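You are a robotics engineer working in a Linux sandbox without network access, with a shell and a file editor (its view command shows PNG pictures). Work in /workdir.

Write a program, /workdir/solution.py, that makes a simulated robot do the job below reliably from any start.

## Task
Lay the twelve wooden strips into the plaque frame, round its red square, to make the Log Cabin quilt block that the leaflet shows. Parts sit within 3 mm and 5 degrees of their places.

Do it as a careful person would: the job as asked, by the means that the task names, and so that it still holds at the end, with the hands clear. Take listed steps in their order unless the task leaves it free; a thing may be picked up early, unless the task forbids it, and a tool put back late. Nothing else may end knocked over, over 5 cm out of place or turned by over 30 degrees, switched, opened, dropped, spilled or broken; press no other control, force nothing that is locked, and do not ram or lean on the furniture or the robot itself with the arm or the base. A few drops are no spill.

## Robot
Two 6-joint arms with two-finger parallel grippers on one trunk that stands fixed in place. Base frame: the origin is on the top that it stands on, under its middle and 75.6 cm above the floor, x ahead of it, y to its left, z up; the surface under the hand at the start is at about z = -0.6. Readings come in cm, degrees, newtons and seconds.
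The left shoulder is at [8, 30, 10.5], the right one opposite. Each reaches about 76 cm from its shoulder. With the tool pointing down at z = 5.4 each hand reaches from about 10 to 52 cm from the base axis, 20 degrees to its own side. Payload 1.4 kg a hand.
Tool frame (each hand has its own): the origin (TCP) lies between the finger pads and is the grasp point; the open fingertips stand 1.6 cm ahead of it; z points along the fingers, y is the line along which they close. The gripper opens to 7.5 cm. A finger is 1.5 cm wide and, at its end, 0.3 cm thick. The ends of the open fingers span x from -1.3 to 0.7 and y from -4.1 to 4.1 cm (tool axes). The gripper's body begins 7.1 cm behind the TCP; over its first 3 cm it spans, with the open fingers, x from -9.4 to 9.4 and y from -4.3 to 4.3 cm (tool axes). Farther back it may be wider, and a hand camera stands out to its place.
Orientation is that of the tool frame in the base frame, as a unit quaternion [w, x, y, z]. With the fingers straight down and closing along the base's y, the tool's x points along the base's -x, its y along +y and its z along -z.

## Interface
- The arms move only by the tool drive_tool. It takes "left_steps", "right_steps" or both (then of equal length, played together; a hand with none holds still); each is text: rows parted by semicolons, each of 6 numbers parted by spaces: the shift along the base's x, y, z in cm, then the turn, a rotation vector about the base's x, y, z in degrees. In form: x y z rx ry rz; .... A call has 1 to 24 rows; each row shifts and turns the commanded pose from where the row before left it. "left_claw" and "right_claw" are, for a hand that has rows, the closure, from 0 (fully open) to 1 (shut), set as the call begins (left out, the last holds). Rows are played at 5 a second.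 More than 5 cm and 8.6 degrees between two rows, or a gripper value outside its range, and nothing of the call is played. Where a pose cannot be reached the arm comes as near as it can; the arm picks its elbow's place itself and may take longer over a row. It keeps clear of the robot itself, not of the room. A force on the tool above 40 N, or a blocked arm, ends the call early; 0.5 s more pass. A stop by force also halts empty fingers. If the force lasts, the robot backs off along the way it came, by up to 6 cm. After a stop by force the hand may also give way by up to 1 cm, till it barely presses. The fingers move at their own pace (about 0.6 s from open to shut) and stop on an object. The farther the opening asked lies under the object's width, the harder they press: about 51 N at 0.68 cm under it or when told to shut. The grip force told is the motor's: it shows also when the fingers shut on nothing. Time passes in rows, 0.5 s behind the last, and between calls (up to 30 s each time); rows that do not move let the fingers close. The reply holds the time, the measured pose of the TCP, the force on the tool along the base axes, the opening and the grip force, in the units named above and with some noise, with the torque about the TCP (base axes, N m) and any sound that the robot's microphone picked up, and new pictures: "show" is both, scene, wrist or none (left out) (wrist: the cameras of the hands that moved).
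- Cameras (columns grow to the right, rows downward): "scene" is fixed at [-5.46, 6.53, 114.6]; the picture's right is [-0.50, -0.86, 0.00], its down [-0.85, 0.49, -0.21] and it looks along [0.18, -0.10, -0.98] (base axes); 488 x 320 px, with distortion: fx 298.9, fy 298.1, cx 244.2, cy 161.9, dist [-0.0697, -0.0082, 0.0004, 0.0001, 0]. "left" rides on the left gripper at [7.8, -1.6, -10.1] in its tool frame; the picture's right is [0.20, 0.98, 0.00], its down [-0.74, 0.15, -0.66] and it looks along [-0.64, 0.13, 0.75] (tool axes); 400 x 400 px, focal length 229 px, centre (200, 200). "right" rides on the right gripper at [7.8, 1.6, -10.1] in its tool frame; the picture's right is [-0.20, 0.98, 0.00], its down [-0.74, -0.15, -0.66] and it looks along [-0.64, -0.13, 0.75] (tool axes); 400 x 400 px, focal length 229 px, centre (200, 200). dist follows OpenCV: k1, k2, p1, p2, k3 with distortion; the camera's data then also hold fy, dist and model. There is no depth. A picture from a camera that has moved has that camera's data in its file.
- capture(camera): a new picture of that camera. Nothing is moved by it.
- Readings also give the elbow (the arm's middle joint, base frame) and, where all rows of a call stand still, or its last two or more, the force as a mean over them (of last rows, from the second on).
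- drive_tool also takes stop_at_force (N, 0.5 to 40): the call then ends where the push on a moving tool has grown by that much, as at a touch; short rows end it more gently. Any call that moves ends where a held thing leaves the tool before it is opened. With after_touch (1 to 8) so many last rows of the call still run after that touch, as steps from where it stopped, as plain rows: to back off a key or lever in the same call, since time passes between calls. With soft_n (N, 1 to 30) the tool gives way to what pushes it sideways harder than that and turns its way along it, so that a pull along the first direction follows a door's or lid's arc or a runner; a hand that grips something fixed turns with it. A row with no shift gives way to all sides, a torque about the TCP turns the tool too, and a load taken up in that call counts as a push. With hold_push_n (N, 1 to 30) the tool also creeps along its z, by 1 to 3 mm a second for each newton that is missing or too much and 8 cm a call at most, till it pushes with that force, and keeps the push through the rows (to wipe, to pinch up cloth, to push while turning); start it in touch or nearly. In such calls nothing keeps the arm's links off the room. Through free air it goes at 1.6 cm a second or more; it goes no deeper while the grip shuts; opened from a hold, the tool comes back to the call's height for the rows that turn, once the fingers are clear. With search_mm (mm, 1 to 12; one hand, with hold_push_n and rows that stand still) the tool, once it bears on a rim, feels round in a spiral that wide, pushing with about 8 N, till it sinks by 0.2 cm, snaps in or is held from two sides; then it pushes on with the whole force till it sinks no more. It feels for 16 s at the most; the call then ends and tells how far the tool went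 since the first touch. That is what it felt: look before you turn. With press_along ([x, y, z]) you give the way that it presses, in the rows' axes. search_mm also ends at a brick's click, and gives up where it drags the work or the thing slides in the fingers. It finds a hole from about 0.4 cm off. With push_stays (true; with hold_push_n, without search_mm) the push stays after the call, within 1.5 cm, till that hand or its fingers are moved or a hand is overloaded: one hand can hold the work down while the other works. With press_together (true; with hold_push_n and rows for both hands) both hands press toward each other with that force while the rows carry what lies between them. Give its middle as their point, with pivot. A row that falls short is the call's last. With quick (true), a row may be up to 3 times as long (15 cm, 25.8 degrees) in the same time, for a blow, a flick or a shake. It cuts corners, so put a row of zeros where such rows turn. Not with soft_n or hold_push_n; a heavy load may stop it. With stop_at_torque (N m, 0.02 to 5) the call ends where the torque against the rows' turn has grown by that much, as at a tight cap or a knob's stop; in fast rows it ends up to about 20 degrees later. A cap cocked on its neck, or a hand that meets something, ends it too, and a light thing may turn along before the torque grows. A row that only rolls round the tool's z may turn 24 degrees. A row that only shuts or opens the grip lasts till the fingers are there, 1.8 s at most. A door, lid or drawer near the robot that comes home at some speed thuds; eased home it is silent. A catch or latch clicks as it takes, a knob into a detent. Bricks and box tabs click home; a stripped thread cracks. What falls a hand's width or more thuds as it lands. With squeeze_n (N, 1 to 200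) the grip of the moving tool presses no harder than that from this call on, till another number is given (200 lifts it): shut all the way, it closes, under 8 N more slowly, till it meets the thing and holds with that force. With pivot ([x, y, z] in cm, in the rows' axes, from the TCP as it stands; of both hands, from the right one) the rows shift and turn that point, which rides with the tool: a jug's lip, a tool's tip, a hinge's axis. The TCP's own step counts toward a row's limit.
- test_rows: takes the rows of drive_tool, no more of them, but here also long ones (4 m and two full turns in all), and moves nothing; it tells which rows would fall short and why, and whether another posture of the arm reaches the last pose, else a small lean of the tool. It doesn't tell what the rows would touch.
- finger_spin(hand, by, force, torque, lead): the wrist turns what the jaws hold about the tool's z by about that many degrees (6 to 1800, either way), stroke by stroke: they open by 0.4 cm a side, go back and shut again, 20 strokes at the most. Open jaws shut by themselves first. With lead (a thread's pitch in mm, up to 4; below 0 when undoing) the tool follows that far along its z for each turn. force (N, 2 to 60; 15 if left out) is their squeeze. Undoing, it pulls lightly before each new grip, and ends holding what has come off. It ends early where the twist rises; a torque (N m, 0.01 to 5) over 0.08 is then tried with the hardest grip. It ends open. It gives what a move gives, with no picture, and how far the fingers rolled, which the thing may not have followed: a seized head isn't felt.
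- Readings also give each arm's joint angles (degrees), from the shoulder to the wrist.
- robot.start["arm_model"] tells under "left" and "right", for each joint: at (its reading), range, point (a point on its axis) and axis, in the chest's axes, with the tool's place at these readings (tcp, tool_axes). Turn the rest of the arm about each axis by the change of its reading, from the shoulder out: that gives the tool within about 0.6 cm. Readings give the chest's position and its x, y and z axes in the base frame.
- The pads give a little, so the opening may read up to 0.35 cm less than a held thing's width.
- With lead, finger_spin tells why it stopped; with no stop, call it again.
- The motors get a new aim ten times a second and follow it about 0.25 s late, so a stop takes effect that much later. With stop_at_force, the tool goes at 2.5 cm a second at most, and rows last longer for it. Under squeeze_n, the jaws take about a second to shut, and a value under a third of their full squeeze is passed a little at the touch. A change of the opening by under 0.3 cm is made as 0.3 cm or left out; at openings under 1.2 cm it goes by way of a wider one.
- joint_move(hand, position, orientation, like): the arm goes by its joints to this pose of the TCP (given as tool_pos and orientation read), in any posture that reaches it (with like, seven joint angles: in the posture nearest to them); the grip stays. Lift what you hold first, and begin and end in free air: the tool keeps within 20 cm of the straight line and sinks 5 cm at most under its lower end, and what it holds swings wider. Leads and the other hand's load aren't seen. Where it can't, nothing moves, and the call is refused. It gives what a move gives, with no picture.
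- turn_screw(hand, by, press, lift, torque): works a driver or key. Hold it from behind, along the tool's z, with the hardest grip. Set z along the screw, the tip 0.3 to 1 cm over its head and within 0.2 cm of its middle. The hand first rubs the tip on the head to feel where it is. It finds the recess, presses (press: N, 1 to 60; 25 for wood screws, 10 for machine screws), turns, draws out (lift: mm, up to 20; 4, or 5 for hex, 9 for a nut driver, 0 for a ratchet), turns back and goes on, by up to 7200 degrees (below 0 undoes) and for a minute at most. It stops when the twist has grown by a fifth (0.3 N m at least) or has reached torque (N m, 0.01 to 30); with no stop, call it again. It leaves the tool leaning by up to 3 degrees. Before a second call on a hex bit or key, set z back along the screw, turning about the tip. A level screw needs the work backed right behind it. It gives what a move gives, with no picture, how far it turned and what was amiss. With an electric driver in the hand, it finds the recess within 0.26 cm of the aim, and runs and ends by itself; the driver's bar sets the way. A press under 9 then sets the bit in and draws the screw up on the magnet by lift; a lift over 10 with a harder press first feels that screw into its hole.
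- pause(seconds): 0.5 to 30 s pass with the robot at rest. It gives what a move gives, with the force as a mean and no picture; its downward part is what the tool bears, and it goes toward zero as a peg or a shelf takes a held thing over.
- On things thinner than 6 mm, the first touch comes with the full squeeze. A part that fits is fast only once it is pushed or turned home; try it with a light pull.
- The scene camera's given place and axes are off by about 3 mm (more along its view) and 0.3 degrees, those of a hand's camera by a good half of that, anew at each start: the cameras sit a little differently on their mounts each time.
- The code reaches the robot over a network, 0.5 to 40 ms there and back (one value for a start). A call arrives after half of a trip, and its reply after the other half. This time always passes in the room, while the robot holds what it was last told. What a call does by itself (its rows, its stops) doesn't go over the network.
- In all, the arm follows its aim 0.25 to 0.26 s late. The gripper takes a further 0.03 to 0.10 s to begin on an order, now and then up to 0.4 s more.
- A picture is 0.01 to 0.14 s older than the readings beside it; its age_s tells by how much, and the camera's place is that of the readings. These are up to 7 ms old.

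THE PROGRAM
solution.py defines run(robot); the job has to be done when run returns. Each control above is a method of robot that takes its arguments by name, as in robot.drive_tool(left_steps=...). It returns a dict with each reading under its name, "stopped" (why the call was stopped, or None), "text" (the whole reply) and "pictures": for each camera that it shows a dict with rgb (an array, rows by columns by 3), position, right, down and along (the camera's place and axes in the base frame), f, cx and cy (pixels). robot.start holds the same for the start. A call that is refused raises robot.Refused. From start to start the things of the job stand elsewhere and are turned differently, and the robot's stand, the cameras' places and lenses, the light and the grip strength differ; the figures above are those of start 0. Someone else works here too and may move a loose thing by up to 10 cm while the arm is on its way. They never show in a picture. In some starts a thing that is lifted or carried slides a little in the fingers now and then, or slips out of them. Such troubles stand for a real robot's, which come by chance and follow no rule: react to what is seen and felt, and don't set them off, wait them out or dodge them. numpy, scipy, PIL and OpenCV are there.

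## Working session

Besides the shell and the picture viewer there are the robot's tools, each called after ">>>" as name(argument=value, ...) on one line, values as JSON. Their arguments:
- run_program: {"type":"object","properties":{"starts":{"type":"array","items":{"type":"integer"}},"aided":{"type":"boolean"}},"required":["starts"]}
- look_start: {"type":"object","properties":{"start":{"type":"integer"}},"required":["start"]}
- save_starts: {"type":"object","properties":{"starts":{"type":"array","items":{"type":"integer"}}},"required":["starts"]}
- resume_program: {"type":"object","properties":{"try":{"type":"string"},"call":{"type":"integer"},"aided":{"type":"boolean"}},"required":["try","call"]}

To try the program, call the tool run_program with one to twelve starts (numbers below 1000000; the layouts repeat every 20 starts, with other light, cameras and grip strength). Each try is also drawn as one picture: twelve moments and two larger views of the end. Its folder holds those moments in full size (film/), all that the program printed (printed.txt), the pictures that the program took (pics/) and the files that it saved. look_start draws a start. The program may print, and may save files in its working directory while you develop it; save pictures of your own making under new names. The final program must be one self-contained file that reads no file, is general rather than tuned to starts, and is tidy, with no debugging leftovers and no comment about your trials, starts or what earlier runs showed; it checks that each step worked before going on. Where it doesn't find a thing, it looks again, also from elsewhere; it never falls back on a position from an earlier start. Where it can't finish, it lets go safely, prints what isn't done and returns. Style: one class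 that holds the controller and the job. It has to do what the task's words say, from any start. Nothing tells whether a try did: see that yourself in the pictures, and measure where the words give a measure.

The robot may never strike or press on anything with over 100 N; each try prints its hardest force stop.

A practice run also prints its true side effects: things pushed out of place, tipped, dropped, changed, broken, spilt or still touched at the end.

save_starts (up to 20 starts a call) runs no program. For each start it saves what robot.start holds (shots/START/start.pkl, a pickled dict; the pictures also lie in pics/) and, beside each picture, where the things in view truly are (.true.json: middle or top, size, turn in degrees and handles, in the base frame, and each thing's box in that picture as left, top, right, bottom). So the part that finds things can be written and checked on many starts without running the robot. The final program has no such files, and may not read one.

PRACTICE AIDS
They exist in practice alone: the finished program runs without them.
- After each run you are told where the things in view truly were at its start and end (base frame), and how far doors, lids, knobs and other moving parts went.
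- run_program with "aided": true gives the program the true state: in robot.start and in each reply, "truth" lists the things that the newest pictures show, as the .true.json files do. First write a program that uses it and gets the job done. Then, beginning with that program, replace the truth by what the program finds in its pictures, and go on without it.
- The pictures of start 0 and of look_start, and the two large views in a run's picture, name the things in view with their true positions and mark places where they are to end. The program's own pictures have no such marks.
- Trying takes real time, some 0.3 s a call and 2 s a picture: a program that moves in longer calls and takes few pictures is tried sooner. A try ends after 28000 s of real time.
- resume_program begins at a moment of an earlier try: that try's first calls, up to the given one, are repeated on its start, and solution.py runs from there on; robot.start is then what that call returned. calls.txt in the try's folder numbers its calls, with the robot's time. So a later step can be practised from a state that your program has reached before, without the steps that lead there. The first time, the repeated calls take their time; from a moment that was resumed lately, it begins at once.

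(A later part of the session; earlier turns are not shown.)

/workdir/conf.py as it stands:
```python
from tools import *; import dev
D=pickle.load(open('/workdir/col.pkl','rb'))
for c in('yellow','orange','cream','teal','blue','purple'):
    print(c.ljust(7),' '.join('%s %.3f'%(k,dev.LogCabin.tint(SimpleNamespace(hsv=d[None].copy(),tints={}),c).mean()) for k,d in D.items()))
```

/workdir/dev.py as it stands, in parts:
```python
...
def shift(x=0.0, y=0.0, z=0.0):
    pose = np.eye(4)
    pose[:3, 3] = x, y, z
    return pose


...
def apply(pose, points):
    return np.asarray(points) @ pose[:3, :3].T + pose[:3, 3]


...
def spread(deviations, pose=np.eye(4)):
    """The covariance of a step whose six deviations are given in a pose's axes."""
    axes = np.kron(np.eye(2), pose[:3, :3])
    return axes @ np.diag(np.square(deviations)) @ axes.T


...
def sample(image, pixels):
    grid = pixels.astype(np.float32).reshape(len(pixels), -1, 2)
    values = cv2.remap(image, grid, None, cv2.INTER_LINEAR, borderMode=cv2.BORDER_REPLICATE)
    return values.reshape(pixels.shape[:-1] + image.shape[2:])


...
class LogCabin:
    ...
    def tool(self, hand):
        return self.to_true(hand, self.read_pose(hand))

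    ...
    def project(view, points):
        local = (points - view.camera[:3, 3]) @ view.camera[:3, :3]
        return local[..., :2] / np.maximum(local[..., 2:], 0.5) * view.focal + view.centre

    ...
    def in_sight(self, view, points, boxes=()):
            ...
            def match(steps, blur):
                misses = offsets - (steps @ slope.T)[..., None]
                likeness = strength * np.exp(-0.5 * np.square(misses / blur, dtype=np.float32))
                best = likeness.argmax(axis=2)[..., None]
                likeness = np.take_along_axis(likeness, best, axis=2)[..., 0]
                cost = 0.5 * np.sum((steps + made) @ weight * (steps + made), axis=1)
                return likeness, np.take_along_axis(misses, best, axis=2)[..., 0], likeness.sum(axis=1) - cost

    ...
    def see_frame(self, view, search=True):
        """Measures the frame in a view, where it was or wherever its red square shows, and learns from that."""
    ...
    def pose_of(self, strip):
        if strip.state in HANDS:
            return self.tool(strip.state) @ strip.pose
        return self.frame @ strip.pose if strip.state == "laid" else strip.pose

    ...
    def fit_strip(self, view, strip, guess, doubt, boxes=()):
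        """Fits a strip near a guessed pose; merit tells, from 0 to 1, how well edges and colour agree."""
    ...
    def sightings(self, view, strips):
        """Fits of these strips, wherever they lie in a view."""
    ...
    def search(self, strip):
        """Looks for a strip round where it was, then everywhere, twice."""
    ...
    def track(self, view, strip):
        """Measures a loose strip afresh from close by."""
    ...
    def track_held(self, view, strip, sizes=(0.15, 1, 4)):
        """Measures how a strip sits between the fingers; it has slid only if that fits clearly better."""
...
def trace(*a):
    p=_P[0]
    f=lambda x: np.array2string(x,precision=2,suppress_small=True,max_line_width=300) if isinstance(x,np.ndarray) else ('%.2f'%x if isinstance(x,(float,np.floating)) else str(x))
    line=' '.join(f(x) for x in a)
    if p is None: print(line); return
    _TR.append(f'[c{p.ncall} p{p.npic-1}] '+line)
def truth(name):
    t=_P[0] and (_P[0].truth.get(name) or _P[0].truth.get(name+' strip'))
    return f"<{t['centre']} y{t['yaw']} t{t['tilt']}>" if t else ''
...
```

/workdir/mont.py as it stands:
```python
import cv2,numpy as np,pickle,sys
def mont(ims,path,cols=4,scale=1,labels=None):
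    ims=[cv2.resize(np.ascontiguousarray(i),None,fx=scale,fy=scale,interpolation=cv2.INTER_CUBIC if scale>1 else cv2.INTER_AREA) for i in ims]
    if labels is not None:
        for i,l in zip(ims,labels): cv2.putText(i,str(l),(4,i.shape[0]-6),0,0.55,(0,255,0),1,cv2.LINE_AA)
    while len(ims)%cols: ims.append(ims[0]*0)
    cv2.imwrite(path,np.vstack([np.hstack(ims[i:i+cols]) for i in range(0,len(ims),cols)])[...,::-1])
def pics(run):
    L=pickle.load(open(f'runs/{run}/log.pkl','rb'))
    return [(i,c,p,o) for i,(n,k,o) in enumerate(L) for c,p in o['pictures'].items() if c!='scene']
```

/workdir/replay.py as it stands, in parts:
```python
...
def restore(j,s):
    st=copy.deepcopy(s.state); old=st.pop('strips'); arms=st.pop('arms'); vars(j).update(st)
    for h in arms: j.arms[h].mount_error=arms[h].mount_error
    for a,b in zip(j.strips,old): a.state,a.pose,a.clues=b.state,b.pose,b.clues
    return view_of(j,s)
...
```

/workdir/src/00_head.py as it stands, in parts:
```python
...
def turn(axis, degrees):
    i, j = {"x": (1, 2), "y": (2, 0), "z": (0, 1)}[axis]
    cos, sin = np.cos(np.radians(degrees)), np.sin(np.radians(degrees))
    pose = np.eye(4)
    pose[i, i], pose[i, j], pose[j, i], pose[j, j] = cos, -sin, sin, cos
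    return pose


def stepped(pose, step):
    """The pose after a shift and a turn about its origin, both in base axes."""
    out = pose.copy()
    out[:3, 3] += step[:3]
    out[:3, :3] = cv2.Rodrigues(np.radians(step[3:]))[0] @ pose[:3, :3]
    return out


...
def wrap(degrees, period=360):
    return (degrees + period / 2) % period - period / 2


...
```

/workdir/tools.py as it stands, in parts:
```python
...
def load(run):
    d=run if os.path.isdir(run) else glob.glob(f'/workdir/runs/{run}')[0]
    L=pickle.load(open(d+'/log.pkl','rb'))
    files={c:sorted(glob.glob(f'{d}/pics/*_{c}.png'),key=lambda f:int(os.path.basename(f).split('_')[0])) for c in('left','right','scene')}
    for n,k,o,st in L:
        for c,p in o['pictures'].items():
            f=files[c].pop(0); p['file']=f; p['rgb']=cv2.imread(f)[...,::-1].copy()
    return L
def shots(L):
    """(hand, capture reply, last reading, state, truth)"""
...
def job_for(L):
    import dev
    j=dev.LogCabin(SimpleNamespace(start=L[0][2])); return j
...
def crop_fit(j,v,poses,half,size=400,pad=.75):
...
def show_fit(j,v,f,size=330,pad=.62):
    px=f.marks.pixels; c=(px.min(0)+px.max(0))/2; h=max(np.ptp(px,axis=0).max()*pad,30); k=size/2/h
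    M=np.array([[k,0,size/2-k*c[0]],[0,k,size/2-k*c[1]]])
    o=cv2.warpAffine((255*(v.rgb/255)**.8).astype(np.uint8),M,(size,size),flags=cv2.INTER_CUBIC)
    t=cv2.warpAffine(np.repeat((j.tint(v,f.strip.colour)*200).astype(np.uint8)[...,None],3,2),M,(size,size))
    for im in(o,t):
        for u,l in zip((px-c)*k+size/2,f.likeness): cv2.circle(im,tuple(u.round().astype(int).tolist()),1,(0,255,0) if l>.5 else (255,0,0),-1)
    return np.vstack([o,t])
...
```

View /workdir/runs/012_start50/film.png

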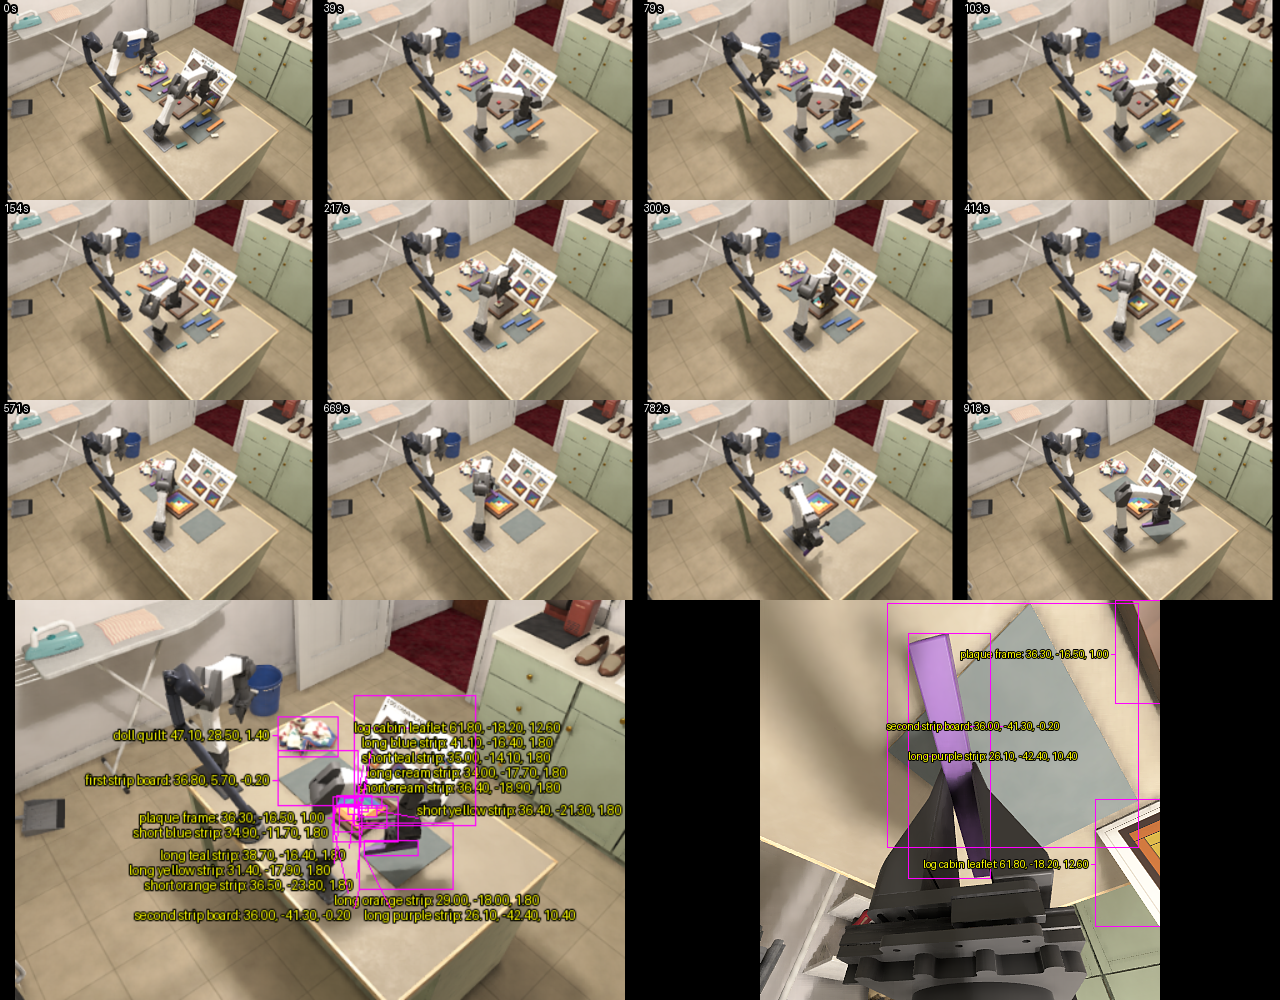

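```bash
cd /workdir && export OMP_NUM_THREADS=1 OPENBLAS_NUM_THREADS=1 && cat > /tmp/a.py <<'E'
import sys; sys.path.insert(0,'/workdir')
from tools import *
import dev
from replay import restore
L=load('012_start50'); S=shots(L); j=job_for(L); ims=[]
for i in (128,129,130,131,132,133,135,136):
    v=restore(j,S[i]); s=[x for x in j.strips if x.name=='long purple'][0]
    st=S[i+1].state; s2=[x for x in st['strips'] if x.name=='long purple'][0]
    print(i,S[i].truth['long purple strip']['centre'],S[i].truth['long purple strip']['tilt'],v.tool[:3,3])
    P=v.tool@s2.pose if s2.state=='right' and i>129 else j.pose_of(s)
    ims.append(crop_fit(j,v,[P],s.half,400,.6))
mont(ims,'/tmp/m.png',4)
for n in range(483,516):
    nm,k,o,_=L[n]
    if nm=='drive_tool': print(n,o['right_tool_pos'],o['right_finger_gap'],o['right_wrist_force'],o['right_grasp_force'],k.get('right_claw'),[ (t['centre'],t['tilt']) for t in o.get('truth',[]) if t['name']=='long purple strip'])
E
python3 /tmp/a.py
```

```text
128 [20.1, -8.9, 0.2] 0 [ 18.38 -14.37   7.45]
129 [20.1, -8.9, 0.2] 0 [ 20.36 -10.66   4.28]
130 [20.3, -8.8, 2.9] 1 [ 20.87 -10.57   4.26]
131 [44.5, -15.8, 5.4] 4 [ 44.72 -17.63   6.76]
132 [44.4, -16.1, 3.2] 4 [ 44.4  -17.71   4.51]
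133 [43.8, -16.0, 3.3] 5 [ 43.86 -17.59   4.65]
135 [43.7, -16.0, 3.1] 5 [ 43.78 -17.55   4.36]
136 [45.0, -15.8, 6.9] 88 [ 43.54 -15.85   8.53]
484 [21.16, -10.36, 3.26] 4.4 [-0.3, -0.4, 0.8] 0.0 0.41333333333333333 [([20.1, -8.9, 0.2], 0)]
485 [21.08, -10.6, 2.04] 4.4 [-0.5, -0.4, 0.3] 0.0 None [([20.1, -8.9, 0.2], 0)]
486 [21.09, -10.48, 1.83] 4.4 [-0.4, -0.2, 0.3] 0.1 None [([20.1, -8.9, 0.2], 0)]
487 [21.04, -10.53, 1.66] 2.32 [1.0, 0.8, 0.3] 55.8 1.0 [([20.3, -8.8, 0.2], 0)]
488 [21.03, -10.63, 4.4] 2.32 [0.1, -0.7, -0.4] 56.0 None [([20.3, -8.8, 2.9], 1)]
490 [44.72, -17.66, 6.95] 2.32 [0.2, 0.3, -0.3] 56.2 None [([44.5, -15.8, 5.4], 4)]
492 [44.77, -17.83, 4.86] 2.32 [-0.1, -0.3, 1.1] 56.1 None [([44.5, -16.0, 3.3], 5)]
493 [44.8, -17.86, 4.84] 2.32 [0.7, -0.3, 0.3] 55.9 None [([44.5, -16.0, 3.3], 5)]
494 [44.42, -17.72, 4.7] 2.32 [1.4, 0.3, 0.0] 56.1 None [([44.4, -16.1, 3.2], 4)]
496 [43.89, -17.62, 4.86] 2.32 [4.0, 2.0, 2.2] 55.6 None [([43.8, -16.0, 3.3], 5)]
498 [43.86, -17.59, 4.75] 2.32 [0.2, -0.3, 1.4] 56.1 None [([43.8, -16.0, 3.3], 5)]
500 [43.78, -17.57, 4.55] 2.32 [0.1, -1.8, 3.6] 55.8 None [([43.7, -16.0, 3.1], 5)]
502 [43.74, -17.63, 4.54] 2.32 [2.0, 0.9, 4.4] 56.1 None [([43.7, -15.9, 3.1], 5)]
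503 [43.81, -17.79, 4.6] 2.32 [2.6, 1.2, 6.7] 55.8 None [([43.7, -16.0, 3.2], 4)]
504 [43.81, -17.76, 4.61] 2.32 [2.8, 1.3, 5.8] 55.8 None [([43.7, -16.0, 3.2], 4)]
505 [43.78, -17.74, 4.58] 2.32 [-2.7, -1.4, 5.4] 56.1 None [([43.6, -16.0, 3.2], 4)]
506 [43.76, -17.65, 4.6] 2.32 [0.5, 0.2, 6.1] 56.0 None [([43.6, -16.0, 3.2], 4)]
507 [43.83, -17.83, 4.57] 2.32 [2.3, 1.4, 7.7] 56.3 None [([43.6, -16.0, 3.3], 4)]
508 [43.91, -17.79, 4.46] 2.32 [-0.2, -1.5, 5.5] 56.3 None [([43.7, -16.0, 3.1], 9)]
509 [43.86, -17.7, 4.06] 2.4 [2.7, 1.3, 6.3] 5.2 1.0 [([43.7, -16.0, 3.1], 11)]
510 [44.13, -17.66, 3.97] 3.48 [2.9, 0.7, 6.1] 0.0 0.5333333333333333 [([43.8, -16.0, 2.6], 90)]
511 [43.24, -17.56, 4.35] 3.48 [0.4, 0.3, -0.2] 0.0 None [([43.8, -16.0, 2.6], 90)]
513 [43.45, -15.97, 8.7] 1.59 [-1.5, -0.4, -1.7] 56.2 1.0 [([45.0, -15.8, 6.9], 88)]
```

View /tmp/m.png

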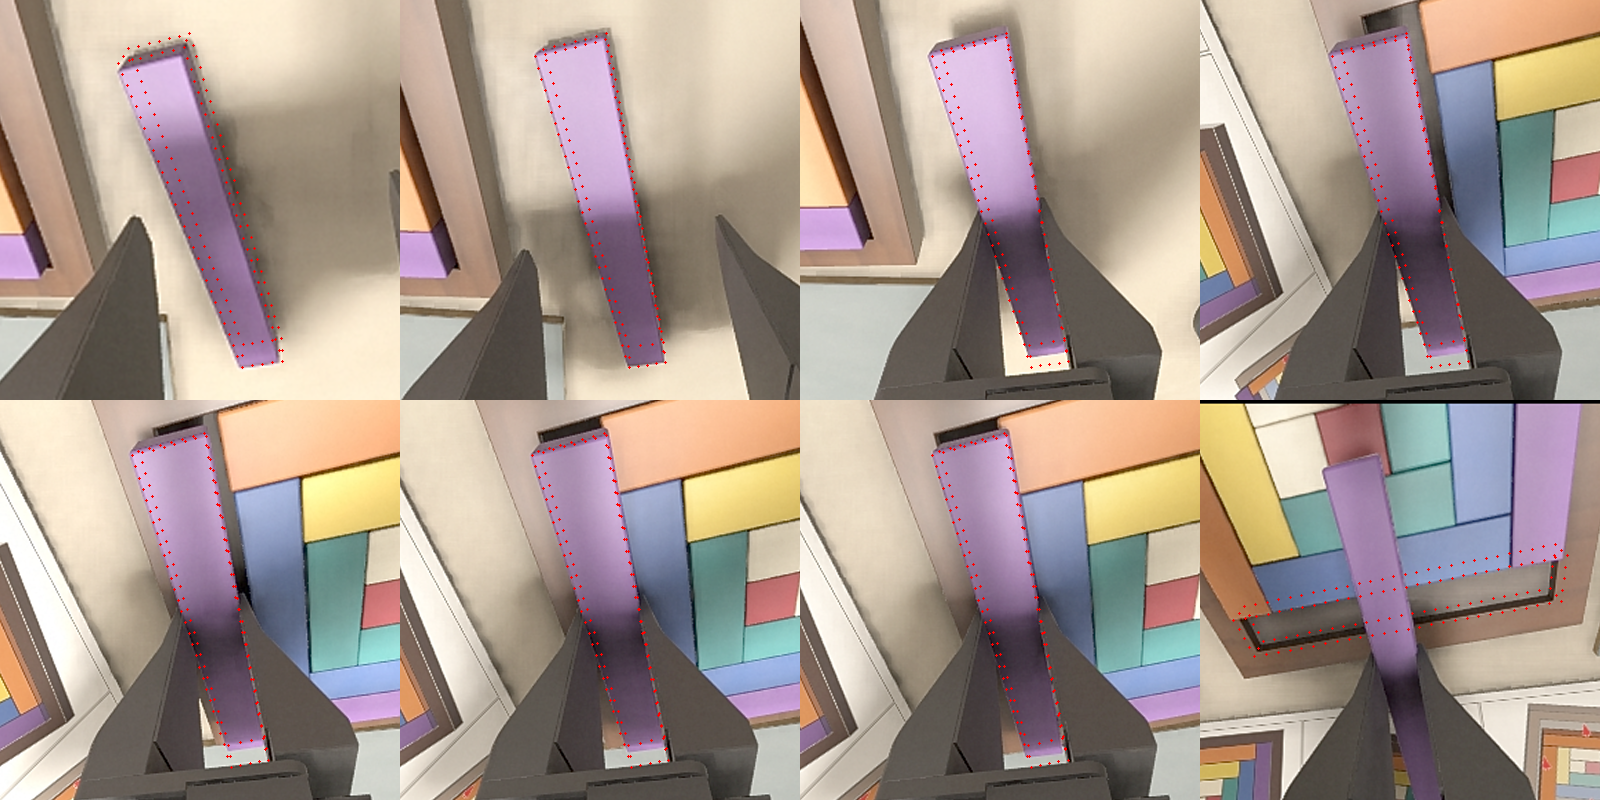

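```bash
cd /workdir && ./T 012_start40 "long orange" 1 62 175 | grep -v "^.* grip"; cat rel.py
```

```text
[c377 p107] STEP long orange lost
[c503 p168] found long orange [ 29.46 -51.96 1.82] <[30.2, -51.7, 1.6] y0.0 t0>
[c503 p168] STEP long orange loose
[c506 p169] track long orange 0.86 0.86 96 2 [ 0.01 -0.08 -0.16 1.48 -0.2 0.08] [ 29.47 -52.05 1.66] 0.57 <[30.2, -51.7, 1.6] y0.0 t0>
[c509 p170] track long orange 0.84 0.84 83 2 [-0.02 0.15 0.13 0.1 0.7 -0.09] [ 29.45 -51.9 1.8 ] 1.15 <[30.2, -51.7, 1.6] y0.0 t0>
[c513 p170] closed long orange 2.29 [-0.16 -0.06 -0.29 0.33 0.32 -0.1 ] [-0.1, 1.1, 0.1]
[c515 p171] held long orange 1 0.91 0.91 66 [-0.06 0.01 -0.04 2.18 0.54 0.02] [-0.86 0.01 1.51] 2.29
[c515 p171] STEP long orange right
[c517 p172] held long orange 0.15 0.81 0.81 66 [ 0.01 -0.01 -0. -0.01 -0.06 -0. ] [-0.85 -0. 1.51] 2.29
[c517 p172] hover long orange bite 1.06 [ 0.04 0.89 3.44 -0.38 -0.19 0.05]
[c518 p172] set down long orange [ 20.15 -39.06 2.95] [-27.63 -9.49 135.53 54.84 88.01 -27.66]
[c520 p173] held long orange 0.15 0.70 0.85 65 [ 0. 0.01 -0. 0.04 -0.07 0. ] [-0.85 0. 1.5 ] 2.29
[c521 p173] let go [-0.04 -0.04 0.26 0.01 0.06 -0.26] [0.9, 0.5, 2.1]
[c524 p173] STEP long orange loose
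[c527 p174] track long orange 0.76 0.76 75 2 [-0.09 -0.06 -0.23 -0.14 0.76 0.26] [ 20.86 -39.1 1.47] 0.84 <[21.6, -38.9, 1.6] y1.0 t0>
[c530 p175] track long orange 0.69 0.48 84 2 [ 0.14 0.14 0.05 -0.13 0.09 0.42] [ 21. -38.95 1.52] 0.95 <[21.6, -38.9, 1.6] y1.0 t0>
[c530 p175] LOST long orange [ 20.86 -39.1 1.47] <[21.6, -38.9, 1.6] y1.0 t0>
[c530 p175] STEP long orange lost
[c534 p177] found long orange [ 21.05 -39.01 1.64] <[21.6, -38.9, 1.6] y1.0 t0>
[c534 p177] STEP long orange loose
[c537 p178] track long orange 0.75 0.67 74 2 [-0.23 -0.12 0.1 -2.72 0.94 -0.12] [ 20.81 -39.14 1.74] 5.18 <[21.6, -38.9, 1.6] y1.0 t0>
[c540 p179] track long orange 0.64 0.64 89 2 [ 0.21 0.14 -0.27 4.54 -1.52 0.29] [ 21.02 -39. 1.47] 0.54 <[21.6, -38.9, 1.6] y1.0 t0>
[c544 p179] closed long orange 2.29 [ 0.06 -0.04 -0.05 -0.06 -0.01 0.21] [-0.7, 0.0, 0.9]
[c546 p180] held long orange 1 0.88 0.89 66 [ 0.07 0. -0.08 1.62 0.82 0.47] [-0.49 0. 1.72] 2.29
[c546 p180] STEP long orange right
[c548 p181] held long orange 0.15 0.68 0.70 66 [-0. -0. -0. 0. 0.05 0. ] [-0.49 -0. 1.72] 2.29
[c548 p181] held long orange 1 0.72 0.72 68 [ 0.01 -0.01 -0.04 -0.13 0.28 0.14] [-0.49 -0.01 1.68] 2.29
[c548 p181] held long orange 4 0.71 0.71 68 [ 0.01 -0.01 -0.05 -0.32 0.32 0.2 ] [-0.48 -0.01 1.67] 2.29
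[c548 p181] hover long orange bite 0.84 [-0.01 1.04 3.32 -0.23 0.19 -0.13]
[c551 p182] held long orange 0.15 0.63 0.69 66 [ 0.01 0.01 -0.01 0.04 -0.09 0.02] [-0.48 0.01 1.71] 2.29
[c551 p182] held long orange 1 0.75 0.75 68 [ 0.17 -0.01 -0.14 1.49 -0.4 0.12] [-0.33 -0.01 1.58] 2.29
[c551 p182] held long orange 4 0.76 0.76 68 [ 0.17 -0.01 -0.16 2.29 -0.27 0.11] [-0.32 -0.01 1.56] 2.29
[c551 p182] slid long orange [ 0.01 0.03 0.95 -0.1 0.25 -0.12] [0.2, -0.1, -1.6]
[c553 p183] held long orange 0.15 0.43 0.52 66 [ 0. -0. -0. 0.02 0.07 0.02] [-0.48 0. 1.71] 2.29
[c553 p183] held long orange 1 0.53 0.55 67 [ 0.01 -0.01 -0.04 0.33 0.34 0.28] [-0.47 -0. 1.67] 2.29
[c553 p183] held long orange 4 0.71 0.71 72 [ 0.34 0.02 -0.69 9.6 4.23 0.79] [-0.15 0.02 1.02] 2.29
[c553 p183] slid long orange [-0.17 -0.21 1.8 -9.18 4.31 -0.68] [-0.9, 1.0, -1.1]
[c554 p183] set down long orange [ 19.77 -45.22 2.43] [-47.73 1.32 126.94 56.93 78.8 -49.53]
[c556 p184] held long orange 0.15 0.17 0.37 72 [-0.01 0.01 0. -0.08 0.12 -0.02] [-0.15 0.03 1.02] 2.29
[c556 p184] held long orange 1 0.61 0.77 67 [-0.31 -0.03 0.53 -5.8 -3.1 -0.73] [-0.46 -0.01 1.54] 2.29
[c556 p184] held long orange 4 0.69 0.87 67 [-0.33 -0.01 0.65 -9. -3.73 -0.71] [-0.48 0.01 1.66] 2.29
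[c557 p184] let go [ 0.23 -0.06 0.49 0.4 -0.59 -0.45] [1.6, -0.8, 4.5]
[c560 p184] STEP long orange loose
[c563 p185] track long orange 0.78 0.78 94 2 [ 0.04 -0.12 -0.42 -0.75 1.29 0.91] [ 20.27 -45.18 1.53] 0.78 <[20.9, -45.1, 1.6] y1.0 t0>
[c566 p186] track long orange 0.82 0.82 83 2 [ 0.02 0.1 0.11 0.12 0.47 -0.02] [ 20.29 -45.08 1.64] 1.19 <[20.9, -45.1, 1.6] y1.0 t0>
[c570 p186] closed long orange 2.29 [-0.01 0.04 -0.08 -0.42 -0.06 0.12] [0.2, 0.2, 0.9]
[c572 p187] held long orange 1 0.87 0.87 67 [ 0. 0.01 -0.12 1.58 0.9 0.39] [-0.63 0.01 1.66] 2.29
[c572 p187] STEP long orange right
[c574 p188] held long orange 0.15 0.76 0.76 67 [ 0.01 0. -0. 0.01 -0.1 0. ] [-0.62 0.01 1.65] 2.29
[c574 p188] hover long orange bite 0.91 [-0.18 0.97 3.29 0.04 -0.02 -0.44]
[c577 p189] held long orange 0.15 0.52 0.60 67 [ 0.01 -0. -0. 0.02 -0.11 0.02] [-0.61 0.01 1.65] 2.29
import re,glob,sys,numpy as np
np.set_printoptions(precision=2,suppress=True,linewidth=200)
R=[]
vec=lambda s:np.array(s.split(),float)
for f in sorted(glob.glob(f'runs/{sys.argv[1]}*/trace.txt')):
    cur=None
    for l in open(f):
        m=re.search(r'\] release (\w+ \w+) (\d) (\d) ([\d.]+) \[([^\]]*)\]',l)
        if m: cur=(m[1],int(m[2]),int(m[3]),vec(m[5]),float(m[4]))
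        m=re.search(r'\] laid (\w+ \w+) [^\[]*\[([^\]]*)\] free [^\[]*\[([^\]]*)\].*t(\d+)>',l)
        if m and cur: R.append((f.split('/')[1],*cur,vec(m[2]),int(m[4]))); cur=None
for a in(0,1,2):
  for b in(0,1,2):
    r=[x for x in R if x[2:4]==(a,b)]
    if not r: continue
    print(a,b,len(r),'gap',np.mean([x[5] for x in r]).round(2),'rms d',np.sqrt(np.mean([(x[6]-x[4])[[0,1,5]]**2 for x in r],0)),'mean end',np.mean([x[6][[0,1]] for x in r],0),'hung',sum(x[7]>1 for x in r))
    if len(sys.argv)>2:
      for x in r: print('    ',x[0][9:],x[1],x[4][:3],(x[6]-x[4])[[0,1,5]],x[7] or '')
```

```bash
cd /workdir && export OMP_NUM_THREADS=1 OPENBLAS_NUM_THREADS=1 && grep survey runs/012_start40/trace.txt | cut -c1-130; cat > /tmp/a.py <<'E'
import sys; sys.path.insert(0,'/workdir')
from tools import *
import dev
from replay import restore
L=load('012_start40'); S=shots(L); j=job_for(L); ims=[]
s=[x for x in j.strips if x.name=='long orange'][0]
for i in (175,183):
    v=restore(j,S[i])
    f=j.fit_strip(v,s,j.pose_of(s),dev.spread([0.2, 0.2, 0.1, 1, 1, 1], j.pose_of(s)))
    print(f.merit)
    ims.append(show_fit(j,v,f,400))
    P=dev.apply(f.pose,np.linspace((-6.5,0,0),(6.5,0,0),6))+(0,0,.85)
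    u=j.project(v,P)
    print(np.c_[dev.sample(v.smooth,u),dev.sample(v.hsv,u)])
R=[]
for i in range(10,50):
    v=restore(j,S[i]); c=np.array([[29.5,-51.9,1.7]])
    if j.in_sight(v,c+[[-7,0,0],[7,0,0]]).all() and np.linalg.norm(v.camera[:3,3]-c)<32:
        f=j.fit_strip(v,s,dev.shift(*c[0]),dev.spread([.5,.5,.3,3,2,2])); print(i,f.merit,[(x.strip.name,round(x.merit,2)) for x in j.sightings(v,[s])]); R.append((f.merit,show_fit(j,v,f,400,1.0)))
ims+=[r[1] for r in R[:2]]
mont(ims,'/tmp/m.png',4)
E
python3 /tmp/a.py
```

```text
[c94 p43] survey short cream loose 0.95 [21.71  9.44  1.48] <[21.9, 9.0, 1.6] y-21.0 t0>
[c94 p43] survey long cream loose 0.98 [ 16.72 -43.36   1.96] <[17.4, -43.2, 1.6] y-126.0 t0>
[c94 p43] survey short teal loose 0.84 [ 2.5  10.05  0.84] <[2.5, 9.8, 0.8] y32.0 t0>
[c97 p44] survey long teal loose 0.81 [ -3.38 -49.15   1.49] <[-2.3, -49.2, 0.8] y83.0 t0>
[c97 p44] survey short yellow loose 0.87 [ 34.38 -34.04   1.33] <[34.8, -33.9, 1.3] y-171.0 t15>
[c97 p44] survey long yellow loose 0.87 [36.65  2.97  1.47] <[36.7, 2.7, 1.6] y-6.0 t0>
[c97 p44] survey short blue loose 0.82 [ 16.36 -36.76   1.36] <[16.9, -36.5, 1.6] y-6.0 t0>
[c97 p44] survey long blue loose 0.95 [ 30.35 -44.36   1.28] <[30.8, -43.9, 1.6] y-6.0 t0>
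[c97 p44] survey short orange loose 0.94 [22.12  4.25  1.76] <[22.2, 4.2, 1.6] y-6.0 t0>
[c97 p44] survey long orange lost [] [] <[30.2, -51.7, 1.6] y0.0 t0>
[c97 p44] survey short purple loose 0.89 [33.58 -2.85  1.23] <[33.7, -3.0, 1.6] y-6.0 t0>
[c97 p44] survey long purple loose 0.93 [33.94  9.31  1.08] <[33.7, 9.1, 1.6] y-6.0 t0>
0.4970698238678407
[[254.2  237.93 141.06  51.41   0.44 258.3 ]
 [254.7  244.49 142.75  54.56   0.43 258.81]
 [254.91 176.98  95.78  30.66   0.62 259.02]
 [173.55  99.97  51.99  23.78   0.69 177.78]
 [188.42 109.26  57.85  23.73   0.68 192.67]
 [193.95 112.41  60.62  23.41   0.68 198.2 ]]
0.5152423507957515
[[254.83 254.38 172.85  60.26   0.32 259.25]
 [254.71 200.33 120.85  36.01   0.52 258.77]
 [168.54  96.67  50.38  24.22   0.69 172.66]
 [ 97.41  59.34  35.67  23.89   0.61 101.48]
 [155.86  92.29  50.45  24.59   0.66 159.98]
 [172.07 101.46  55.94  24.3    0.66 176.19]]
30 0.0 []
```

View /tmp/m.png

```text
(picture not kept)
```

```bash
cd /workdir && export OMP_NUM_THREADS=1 OPENBLAS_NUM_THREADS=1
cat > bite.py <<'E'
import re,glob,sys,numpy as np
np.set_printoptions(precision=2,suppress=True,linewidth=200)
vec=lambda s:np.array(s.replace(',',' ').split(),float)
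R=[]
for f in sorted(glob.glob(f'runs/{sys.argv[1]}*/trace.txt')):
    cur={}
    for l in open(f):
        b=re.findall(r'\[([^\]]*)\]',l)[1:]
        if '] closed' in l: cur=dict(run=f.split('/')[1],name=' '.join(l.split()[3:5]),sink=vec(b[0])[2])
        elif '] hover' in l: cur['bite']=float(l.split()[6])
        elif '] release' in l: cur.update(rel=vec(b[0]),force=vec(b[1]),lift=float(l.split()[-1]))
        elif '] laid' in l and 'rel' in cur:
            m=re.search(r't(\d+)>',l); cur.update(off=vec(b[0]),tilt=int(m[1]) if m else 0); R.append(cur); cur={}
B=np.array([r['bite'] for r in R]); print(len(R),'bite',np.percentile(B,[0,5,25,50,75,95,100]),'sink',np.percentile([r['sink'] for r in R],[0,5,25,50,75,95,100]))
print('corr',np.corrcoef(B,[r['sink'] for r in R])[0,1])
for lo,hi in((0,.55),(.55,.65),(.65,.75),(.75,.85),(.85,.95),(.95,2)):
    r=[x for x in R if lo<=x['bite']<hi]
    if r: print(lo,hi,len(r),'fz',np.percentile([x['force'][2] for x in r],[50,90,100]),'rms',np.sqrt(np.mean([x['off'][[0,1,5]]**2 for x in r],0)),'tilted',sum(x['tilt']>1 for x in r))
for n in sorted({r['name'] for r in R}): print(n.ljust(13),np.percentile([r['bite'] for r in R if r['name']==n],[0,50,100]),'fz',np.percentile([r['force'][2] for r in R if r['name']==n],[50,90]),'along',np.percentile([r['off'][0] for r in R if r['name']==n],[0,50,100]),[(r['run'][9:],r['tilt']) for r in R if r['name']==n and r['tilt']>1])
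E
python3 bite.py '01[12]'
```

```text
240 bite [0.36 0.45 0.62 0.72 0.81 0.98 1.04] sink [-0.25 -0.19 -0.1  -0.04  0.04  0.14  0.54]
corr -0.5400043649898112
0 0.55 32 fz [-0.1   0.77  1.7 ] rms [0.14 0.09 1.33] tilted 0
0.55 0.65 44 fz [0.2 0.8 6.2] rms [0.15 0.14 2.11] tilted 2
0.65 0.75 67 fz [0.2 0.8 2.6] rms [0.17 0.11 2.17] tilted 0
0.75 0.85 55 fz [0.   0.86 2.6 ] rms [0.14 0.14 0.89] tilted 1
0.85 0.95 28 fz [0.1  1.36 5.5 ] rms [0.25 0.11 0.73] tilted 5
0.95 2 14 fz [0.   0.81 2.4 ] rms [0.18 0.13 1.88] tilted 0
long blue     [0.6  0.83 1.04] fz [-0.2   0.25] along [-0.2  -0.08  0.12] []
long cream    [0.39 0.59 0.91] fz [0.2  1.33] along [-0.31  0.01  0.17] []
long orange   [0.61 0.81 1.  ] fz [0.   0.41] along [-0.05  0.17  0.48] []
long purple   [0.38 0.82 0.98] fz [0.35 4.15] along [-0.19  0.03  0.22] [('1', 3), ('11', 3), ('4', 3), ('42', 3), ('48', 3), ('50', 88), ('54', 3), ('58', 3)]
long teal     [0.46 0.67 1.01] fz [0.25 1.42] along [-0.42 -0.04  0.1 ] []
long yellow   [0.39 0.69 0.86] fz [-0.05  0.71] along [-0.15 -0.05  0.23] []
short blue    [0.45 0.72 0.83] fz [-0.05  0.53] along [-0.12  0.01  0.34] []
short cream   [0.36 0.58 0.75] fz [0.1  0.91] along [-0.47 -0.07  0.22] []
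short orange  [0.42 0.74 0.88] fz [0.   0.81] along [-0.27 -0.07  0.19] []
short purple  [0.45 0.75 0.93] fz [-0.4   0.52] along [0.16 0.35 0.55] []
short teal    [0.44 0.68 1.01] fz [0.2  0.94] along [-0.35  0.01  0.14] []
short yellow  [0.53 0.7  1.02] fz [0.35 0.71] along [-0.4  -0.07  0.14] []
```

```bash
cd /workdir && ./T 012_start58 "long purple" 10 30 165 | grep -v " grip "; echo; ./T 012_start56 "long purple" 10 24 165 | grep -v " grip "; echo; ./T 012_start48 "short teal" 1 22 165 | grep -v " grip "
```

```text
[c496 p136] set down long purple [17.59 1.1 2.34] [ 69.46 13.24 112.38 46.69 83.77 -35.2 ]
[c498 p137] held long purple 0.15 0.79 0.79 74 [-0. 0.01 0. 0.18 0.01 0.01] [-1.84 0.01 2.17] 2.29
[c499 p137] let go [-0.24 -0.25 0.17 -0.02 0.37 -0.43] [0.3, -0.4, 2.3]
[c502 p137] STEP long purple loose
[c506 p138] track long purple 0.82 0.82 95 2 [ 0.07 0.31 0.24 0.26 0.02 -0.05] [16.82 -0.94 0.93] 0.46 <[17.2, -1.1, 0.6] y-106.0 t0>
[c509 p139] track long purple 0.02 0.00 85 2 [ 0.35 0.07 0.14 -0.22 -0.38 -1.08] [17.18 -0.87 1.07] 0.03 <[9.4, -2.3, 0.6] y-104.0 t0>
[c509 p139] LOST long purple [16.82 -0.94 0.93] <[9.4, -2.3, 0.6] y-104.0 t0>
[c509 p139] STEP long purple lost
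[c526 p146] found long purple [ 8.95 -2.1 1.01] <[9.4, -2.3, 0.6] y-104.0 t0>
[c526 p146] STEP long purple loose
[c530 p147] track long purple 0.90 0.90 74 2 [-0.12 -0.05 0.04 -1.04 -0.88 -0.07] [ 8.83 -2.14 1.05] 0.09 <[9.4, -2.3, 0.6] y-104.0 t0>
[c533 p148] track long purple 0.87 0.87 82 2 [-0.03 -0.03 0.01 0.02 -0.04 0.02] [ 8.81 -2.17 1.06] 0.06 <[9.4, -2.3, 0.6] y-104.0 t0>
[c537 p148] closed long purple 2.29 [-0.01 -0.03 0.01 0.07 -0.07 0.22] [-0.6, -1.3, 0.9]
[c539 p149] held long purple 1 0.81 0.81 50 [-0.06 0. 0.05 -0.51 -0.46 0.12] [-5.61 0. 1.92] 2.29
[c539 p149] STEP long purple right
[c541 p150] held long purple 0.15 0.84 0.84 50 [ 0.01 0.02 -0. 0. 0.12 0.03] [-5.6 0.02 1.92] 2.29
[c541 p150] hover long purple bite 0.57 [ 0. 1.24 3.64 0.24 0.99 -0.34]
[c545 p151] held long purple 0.15 0.88 0.88 50 [ 0.01 0. -0. -0.02 0.06 0.02] [-5.58 0.03 1.92] 2.29
[c545 p151] slid long purple [-0.45 0.31 0.93 0.9 -0.88 -0.42] [0.2, 0.0, 2.1]
[c547 p152] held long purple 0.15 0.87 0.87 50 [ 0.01 -0.01 -0. 0.02 0.06 0. ] [-5.58 0.02 1.91] 2.29
[c547 p152] slid long purple [-0.53 -0.1 0.87 0.36 -0.4 -0.17] [-0.2, -0.1, -1.3]
[c554 p152] release long purple 1 1 2.29 [ 0.07 -0.11 0.47 -6.65 0.41 -0.13] [-0.3, -0.4, 4.0] 0.64
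[c557 p152] STEP long purple laid
[c560 p153] laid long purple 0.35 0.63 54 2 [-0.07 0.17 0.02 0.09 0.01 -1.06] free [] <[38.7, -14.5, 2.6] y-84.0 t3>
[c560 p153] free 0.96 [-0.23 -0.02 0.45 1.37 1.4 -0.58]

[c508 p135] STEP long purple left
[c509 p135] set down long purple [16.47 -2.96 2.33] [ 72.19 20.11 103.42 46.64 89.01 -2.48]
[c511 p136] held long purple 0.15 0.76 0.76 75 [-0.01 0. -0.01 0.04 0.32 0.01] [-1.77 -0.01 2.16] 2.29
[c512 p136] let go [-0.05 -0.01 0.42 -0.22 0.15 -0.15] [0.0, 0.4, 4.1]
[c515 p136] STEP long purple loose
[c520 p137] track long purple 0.80 0.80 93 2 [ 0.07 0.42 -0.25 0.3 0.06 0.44] [17.02 -4.59 0.65] 0.23 <[16.4, -4.9, 0.7] y-75.0 t0>
[c523 p138] track long purple 0.80 0.80 69 2 [ 0.08 0.05 -0.28 1.8 0.21 -0.12] [17.1 -4.54 0.37] 1.93 <[16.4, -4.9, 0.7] y-75.0 t0>
[c528 p138] closed long purple 2.29 [ 0.06 -0.04 -0.05 0.12 0.18 -0.24] [0.6, 0.2, 0.3]
[c530 p139] held long purple 1 0.61 0.61 68 [ 0.04 0.01 -0.29 2.08 1.76 0.16] [-1.86 0.01 1.53] 2.29
[c530 p139] held long purple 4 0.67 0.67 68 [ 0.07 0.01 -0.39 3.75 2.37 0.17] [-1.83 0.01 1.42] 2.29
[c530 p139] STEP long purple right
[c532 p140] held long purple 0.15 0.60 0.60 68 [-0. 0. -0.01 0.03 -0. 0.01] [-1.87 0.01 1.51] 2.29
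[c532 p140] held long purple 1 0.68 0.68 69 [ 0.05 0.01 -0.16 0.84 0.82 0.07] [-1.81 0.02 1.36] 2.29
[c532 p140] held long purple 4 0.67 0.67 69 [ 0.06 0.02 -0.21 1.12 1.05 0.09] [-1.8 0.02 1.32] 2.29
[c532 p140] hover long purple bite 1.13 [-0.05 0.85 3.62 0.96 0.17 -0.27]
[c533 p140] set down long purple [ 13.57 -12.83 1.93] [ 71.2 -5.84 134.66 50.75 87.18 -33.95]
[c535 p141] held long purple 0.15 0.61 0.61 68 [ 0. 0. -0. 0.02 0.05 0. ] [-1.86 0.02 1.51] 2.29
[c535 p141] held long purple 1 0.62 0.62 68 [ 0.03 0.01 -0.08 0.7 0.51 0.04] [-1.83 0.02 1.43] 2.29
[c535 p141] held long purple 4 0.63 0.63 73 [-0.08 -0.02 0.23 -4.12 -1.44 -0.38] [-1.95 -0. 1.74] 2.29
[c536 p141] let go [-0.06 -0.07 0.17 0.11 0.1 0.03] [-0.3, -0.6, 0.0]
[c539 p141] STEP long purple loose

[c174 p59] STEP short teal loose
[c178 p60] track short teal 0.84 0.84 81 2 [ 0.1 -0.43 0.41 -2.01 -2.25 -0.25] [ 8.91 15.84 1.76] 0.57 <[9.4, 15.2, 0.8] y26.0 t0>
[c179 p60] refused left [ 8.65 15.71 3.64] left hand would fall short: row 4 (row 4: the arm would meet the robot's body; short by 0.4 cm and 0.0 degrees; no clear p
[c180 p60] refused left [ 8.91 15.83 3.61] left hand would fall short: row 22, 23 (row 22: the arm would meet the robot's body; short by 0.6 cm and 0.0 degrees; no c
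[c181 p60] refused left [ 9.16 15.95 3.64] left hand would fall short: row 5 (row 5: the arm would meet the robot's body; short by 0.6 cm and 0.0 degrees; no clear p
[c185 p61] track short teal 0.82 0.82 84 2 [-0.25 0.17 -0.2 -0.05 0.24 0.46] [ 8.66 16.02 1.56] 0.50 <[9.4, 15.2, 0.8] y26.0 t0>
[c188 p62] track short teal 0.72 0.72 87 2 [-0.02 -0.18 -0.04 0.02 -0.09 -0. ] [ 8.64 15.84 1.51] 0.52 <[9.4, 15.2, 0.8] y26.0 t0>
[c192 p62] closed short teal 2.28 [-0.04 -0.02 0.02 0.11 -0.12 0.13] [1.1, -1.6, 0.3]
[c194 p63] held short teal 1 0.77 0.77 59 [-0.01 -0.02 -0.01 0.89 1.02 -0.33] [ 0.23 -0.02 1.94] 2.28
[c194 p63] STEP short teal left
[c195 p63] set down short teal [15.56 6.57 2.13] [ 57.43 -4.9 134.05 42.54 60.16 -75.45]
[c196 p63] !! {'stopped': 'stopped in row 7 (left hand): the held thing left the tool; the commanded pose is now the measured one', 'stopped in row 7 (left hand)': '
[c196 p63] LOST short teal [15.07 5.86 4.33] <[16.8, 6.5, 0.8] y38.0 t0>
[c196 p63] STEP short teal lost
[c200 p65] found short teal [16.11 7.14 1.36] <[16.8, 6.5, 0.8] y38.0 t0>
[c200 p65] STEP short teal loose
[c205 p66] track short teal 0.81 0.81 94 2 [-0.45 0.05 -0.59 -1.62 -0.98 0.91] [15.66 7.19 0.77] 0.31 <[16.8, 6.5, 0.8] y38.0 t0>
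```

```bash
cd /workdir && export OMP_NUM_THREADS=1 OPENBLAS_NUM_THREADS=1 && cat > depth.py <<'E'
"""replays track0, track1, held and compares the in-hand depth with the truth at hover"""
from tools import *; import dev,re; from dev import *; from replay import restore
from multiprocessing import Pool
def seqs(d):
    cur=[]; out=[]
    for l in open(d+'/trace.txt'):
        m=re.match(r'\[c(\d+) p(\d+)\] (track|closed|held|hover|slid|release|LOST|let go) (\w+ \w+)?',l)
        if not m: continue
        if m[3] in('LOST','let go','release'):
            if any(k=='hover' for k,*_ in cur): out.append(cur)
            cur=[]
        else: cur.append((m[3],int(m[1]),int(m[2]),m[4]))
    return out
def one(d):
    cv2.setNumThreads(1); dev.trace=lambda *a:None; L=load(d); S=shots(L); j=job_for(L); R=[]
    for q in seqs(d):
        name=q[0][3]; s=[x for x in j.strips if x.name==name][0]
        tr=[p for k,c,p,_ in q if k=='track'][-2:]; cl=[c for k,c,p,_ in q if k=='closed'][-1]; hs=sorted({p for k,c,p,_ in q if k=='held'}); T=[]
        for i in hs[1:3]:
            v=restore(j,S[i])
            if j.see_frame(v) is None: continue
            t=S[i].truth[name+' strip']; f=S[i].truth['plaque frame']; F=shift(*f['centre'][:2],f['foot_top_z'][0])@turn('z',wrap(f['yaw'],90))
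            T.append(apply(inv(v.tool)@j.frame@inv(F),t['centre']))
        if not T: continue
        T=np.mean(T,0); r=dict(run=d[5:],name=name,i=tr,hs=hs,T=T)
        v=restore(j,S[tr[0]]); j.track(v,s); p0=s.pose
        v=restore(j,S[tr[1]]); s.pose=p0; j.track(v,s,*([True] if j.track.__code__.co_argcount>3 else [])); p1=s.pose
        j.reading=L[cl][2]; tool=j.tool('right')
        E=[(inv(tool)@p)[:3,3]-T for p in(p0,p1)]
        held=inv(tool)@p1; across=held[:3,abs(held[1,:3]).argmax()]; sq=np.degrees(np.cross(across*np.sign(across[1]),(0,1,0))); held=stepped(held,np.r_[0,-held[1,3],0,sq])
        for n,i in enumerate((hs+hs[-1:])[:3]):
            v=restore(j,S[i]); s.pose=held; j.track_held(v,s,*([(1,4)] if n==0 else [])); held=s.pose; E.append(held[:3,3]-T)
        r['E']=np.array(E); R.append(r)
    return R
if __name__=='__main__':
    R=sum(Pool(2).map(one,sorted(glob.glob('runs/'+sys.argv[1]))),[]); pickle.dump(R,open('depth.pkl','wb'))
    for nm,sel in(('short',lambda n:n.split()[1] in('cream','teal')),('mid',lambda n:n.split()[1] in('yellow','blue')),('long',lambda n:n.split()[1] in('orange','purple'))):
        E=np.array([r['E'] for r in R if sel(r['name'])])
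        for a in(2,0): print(nm.ljust(6),'xyz'[a],'mean',E[...,a].mean(0),'sd',E[...,a].std(0),'max',abs(E[...,a]).max(0),'avg01 sd %.2f'%E[:,:2,a].mean(1).std())
E
time python3 depth.py '01[12]_*'
```

```text
short  z mean [-0.14 -0.16 -0.09 -0.11 -0.09] sd [0.17 0.17 0.1  0.1  0.09] max [0.54 0.48 0.36 0.4  0.35] avg01 sd 0.16
short  x mean [0.05 0.07 0.03 0.04 0.03] sd [0.12 0.11 0.08 0.07 0.07] max [0.38 0.3  0.3  0.3  0.3 ] avg01 sd 0.11
mid    z mean [-0.06 -0.04 -0.01 -0.04 -0.05] sd [0.09 0.1  0.08 0.09 0.08] max [0.37 0.26 0.2  0.28 0.21] avg01 sd 0.09
mid    x mean [-0.   -0.01 -0.01 -0.01  0.  ] sd [0.1  0.08 0.06 0.06 0.06] max [0.47 0.31 0.18 0.19 0.18] avg01 sd 0.09
long   z mean [-0.04 -0.05 -0.06 -0.07 -0.09] sd [0.1  0.14 0.11 0.12 0.15] max [0.37 0.44 0.35 0.4  0.71] avg01 sd 0.11
long   x mean [ 0.03 -0.03 -0.01 -0.01  0.  ] sd [0.1  0.09 0.06 0.07 0.08] max [0.28 0.26 0.27 0.27 0.37] avg01 sd 0.08
real	0m58.507s
user	1m41.373s
sys	0m1.551s
```

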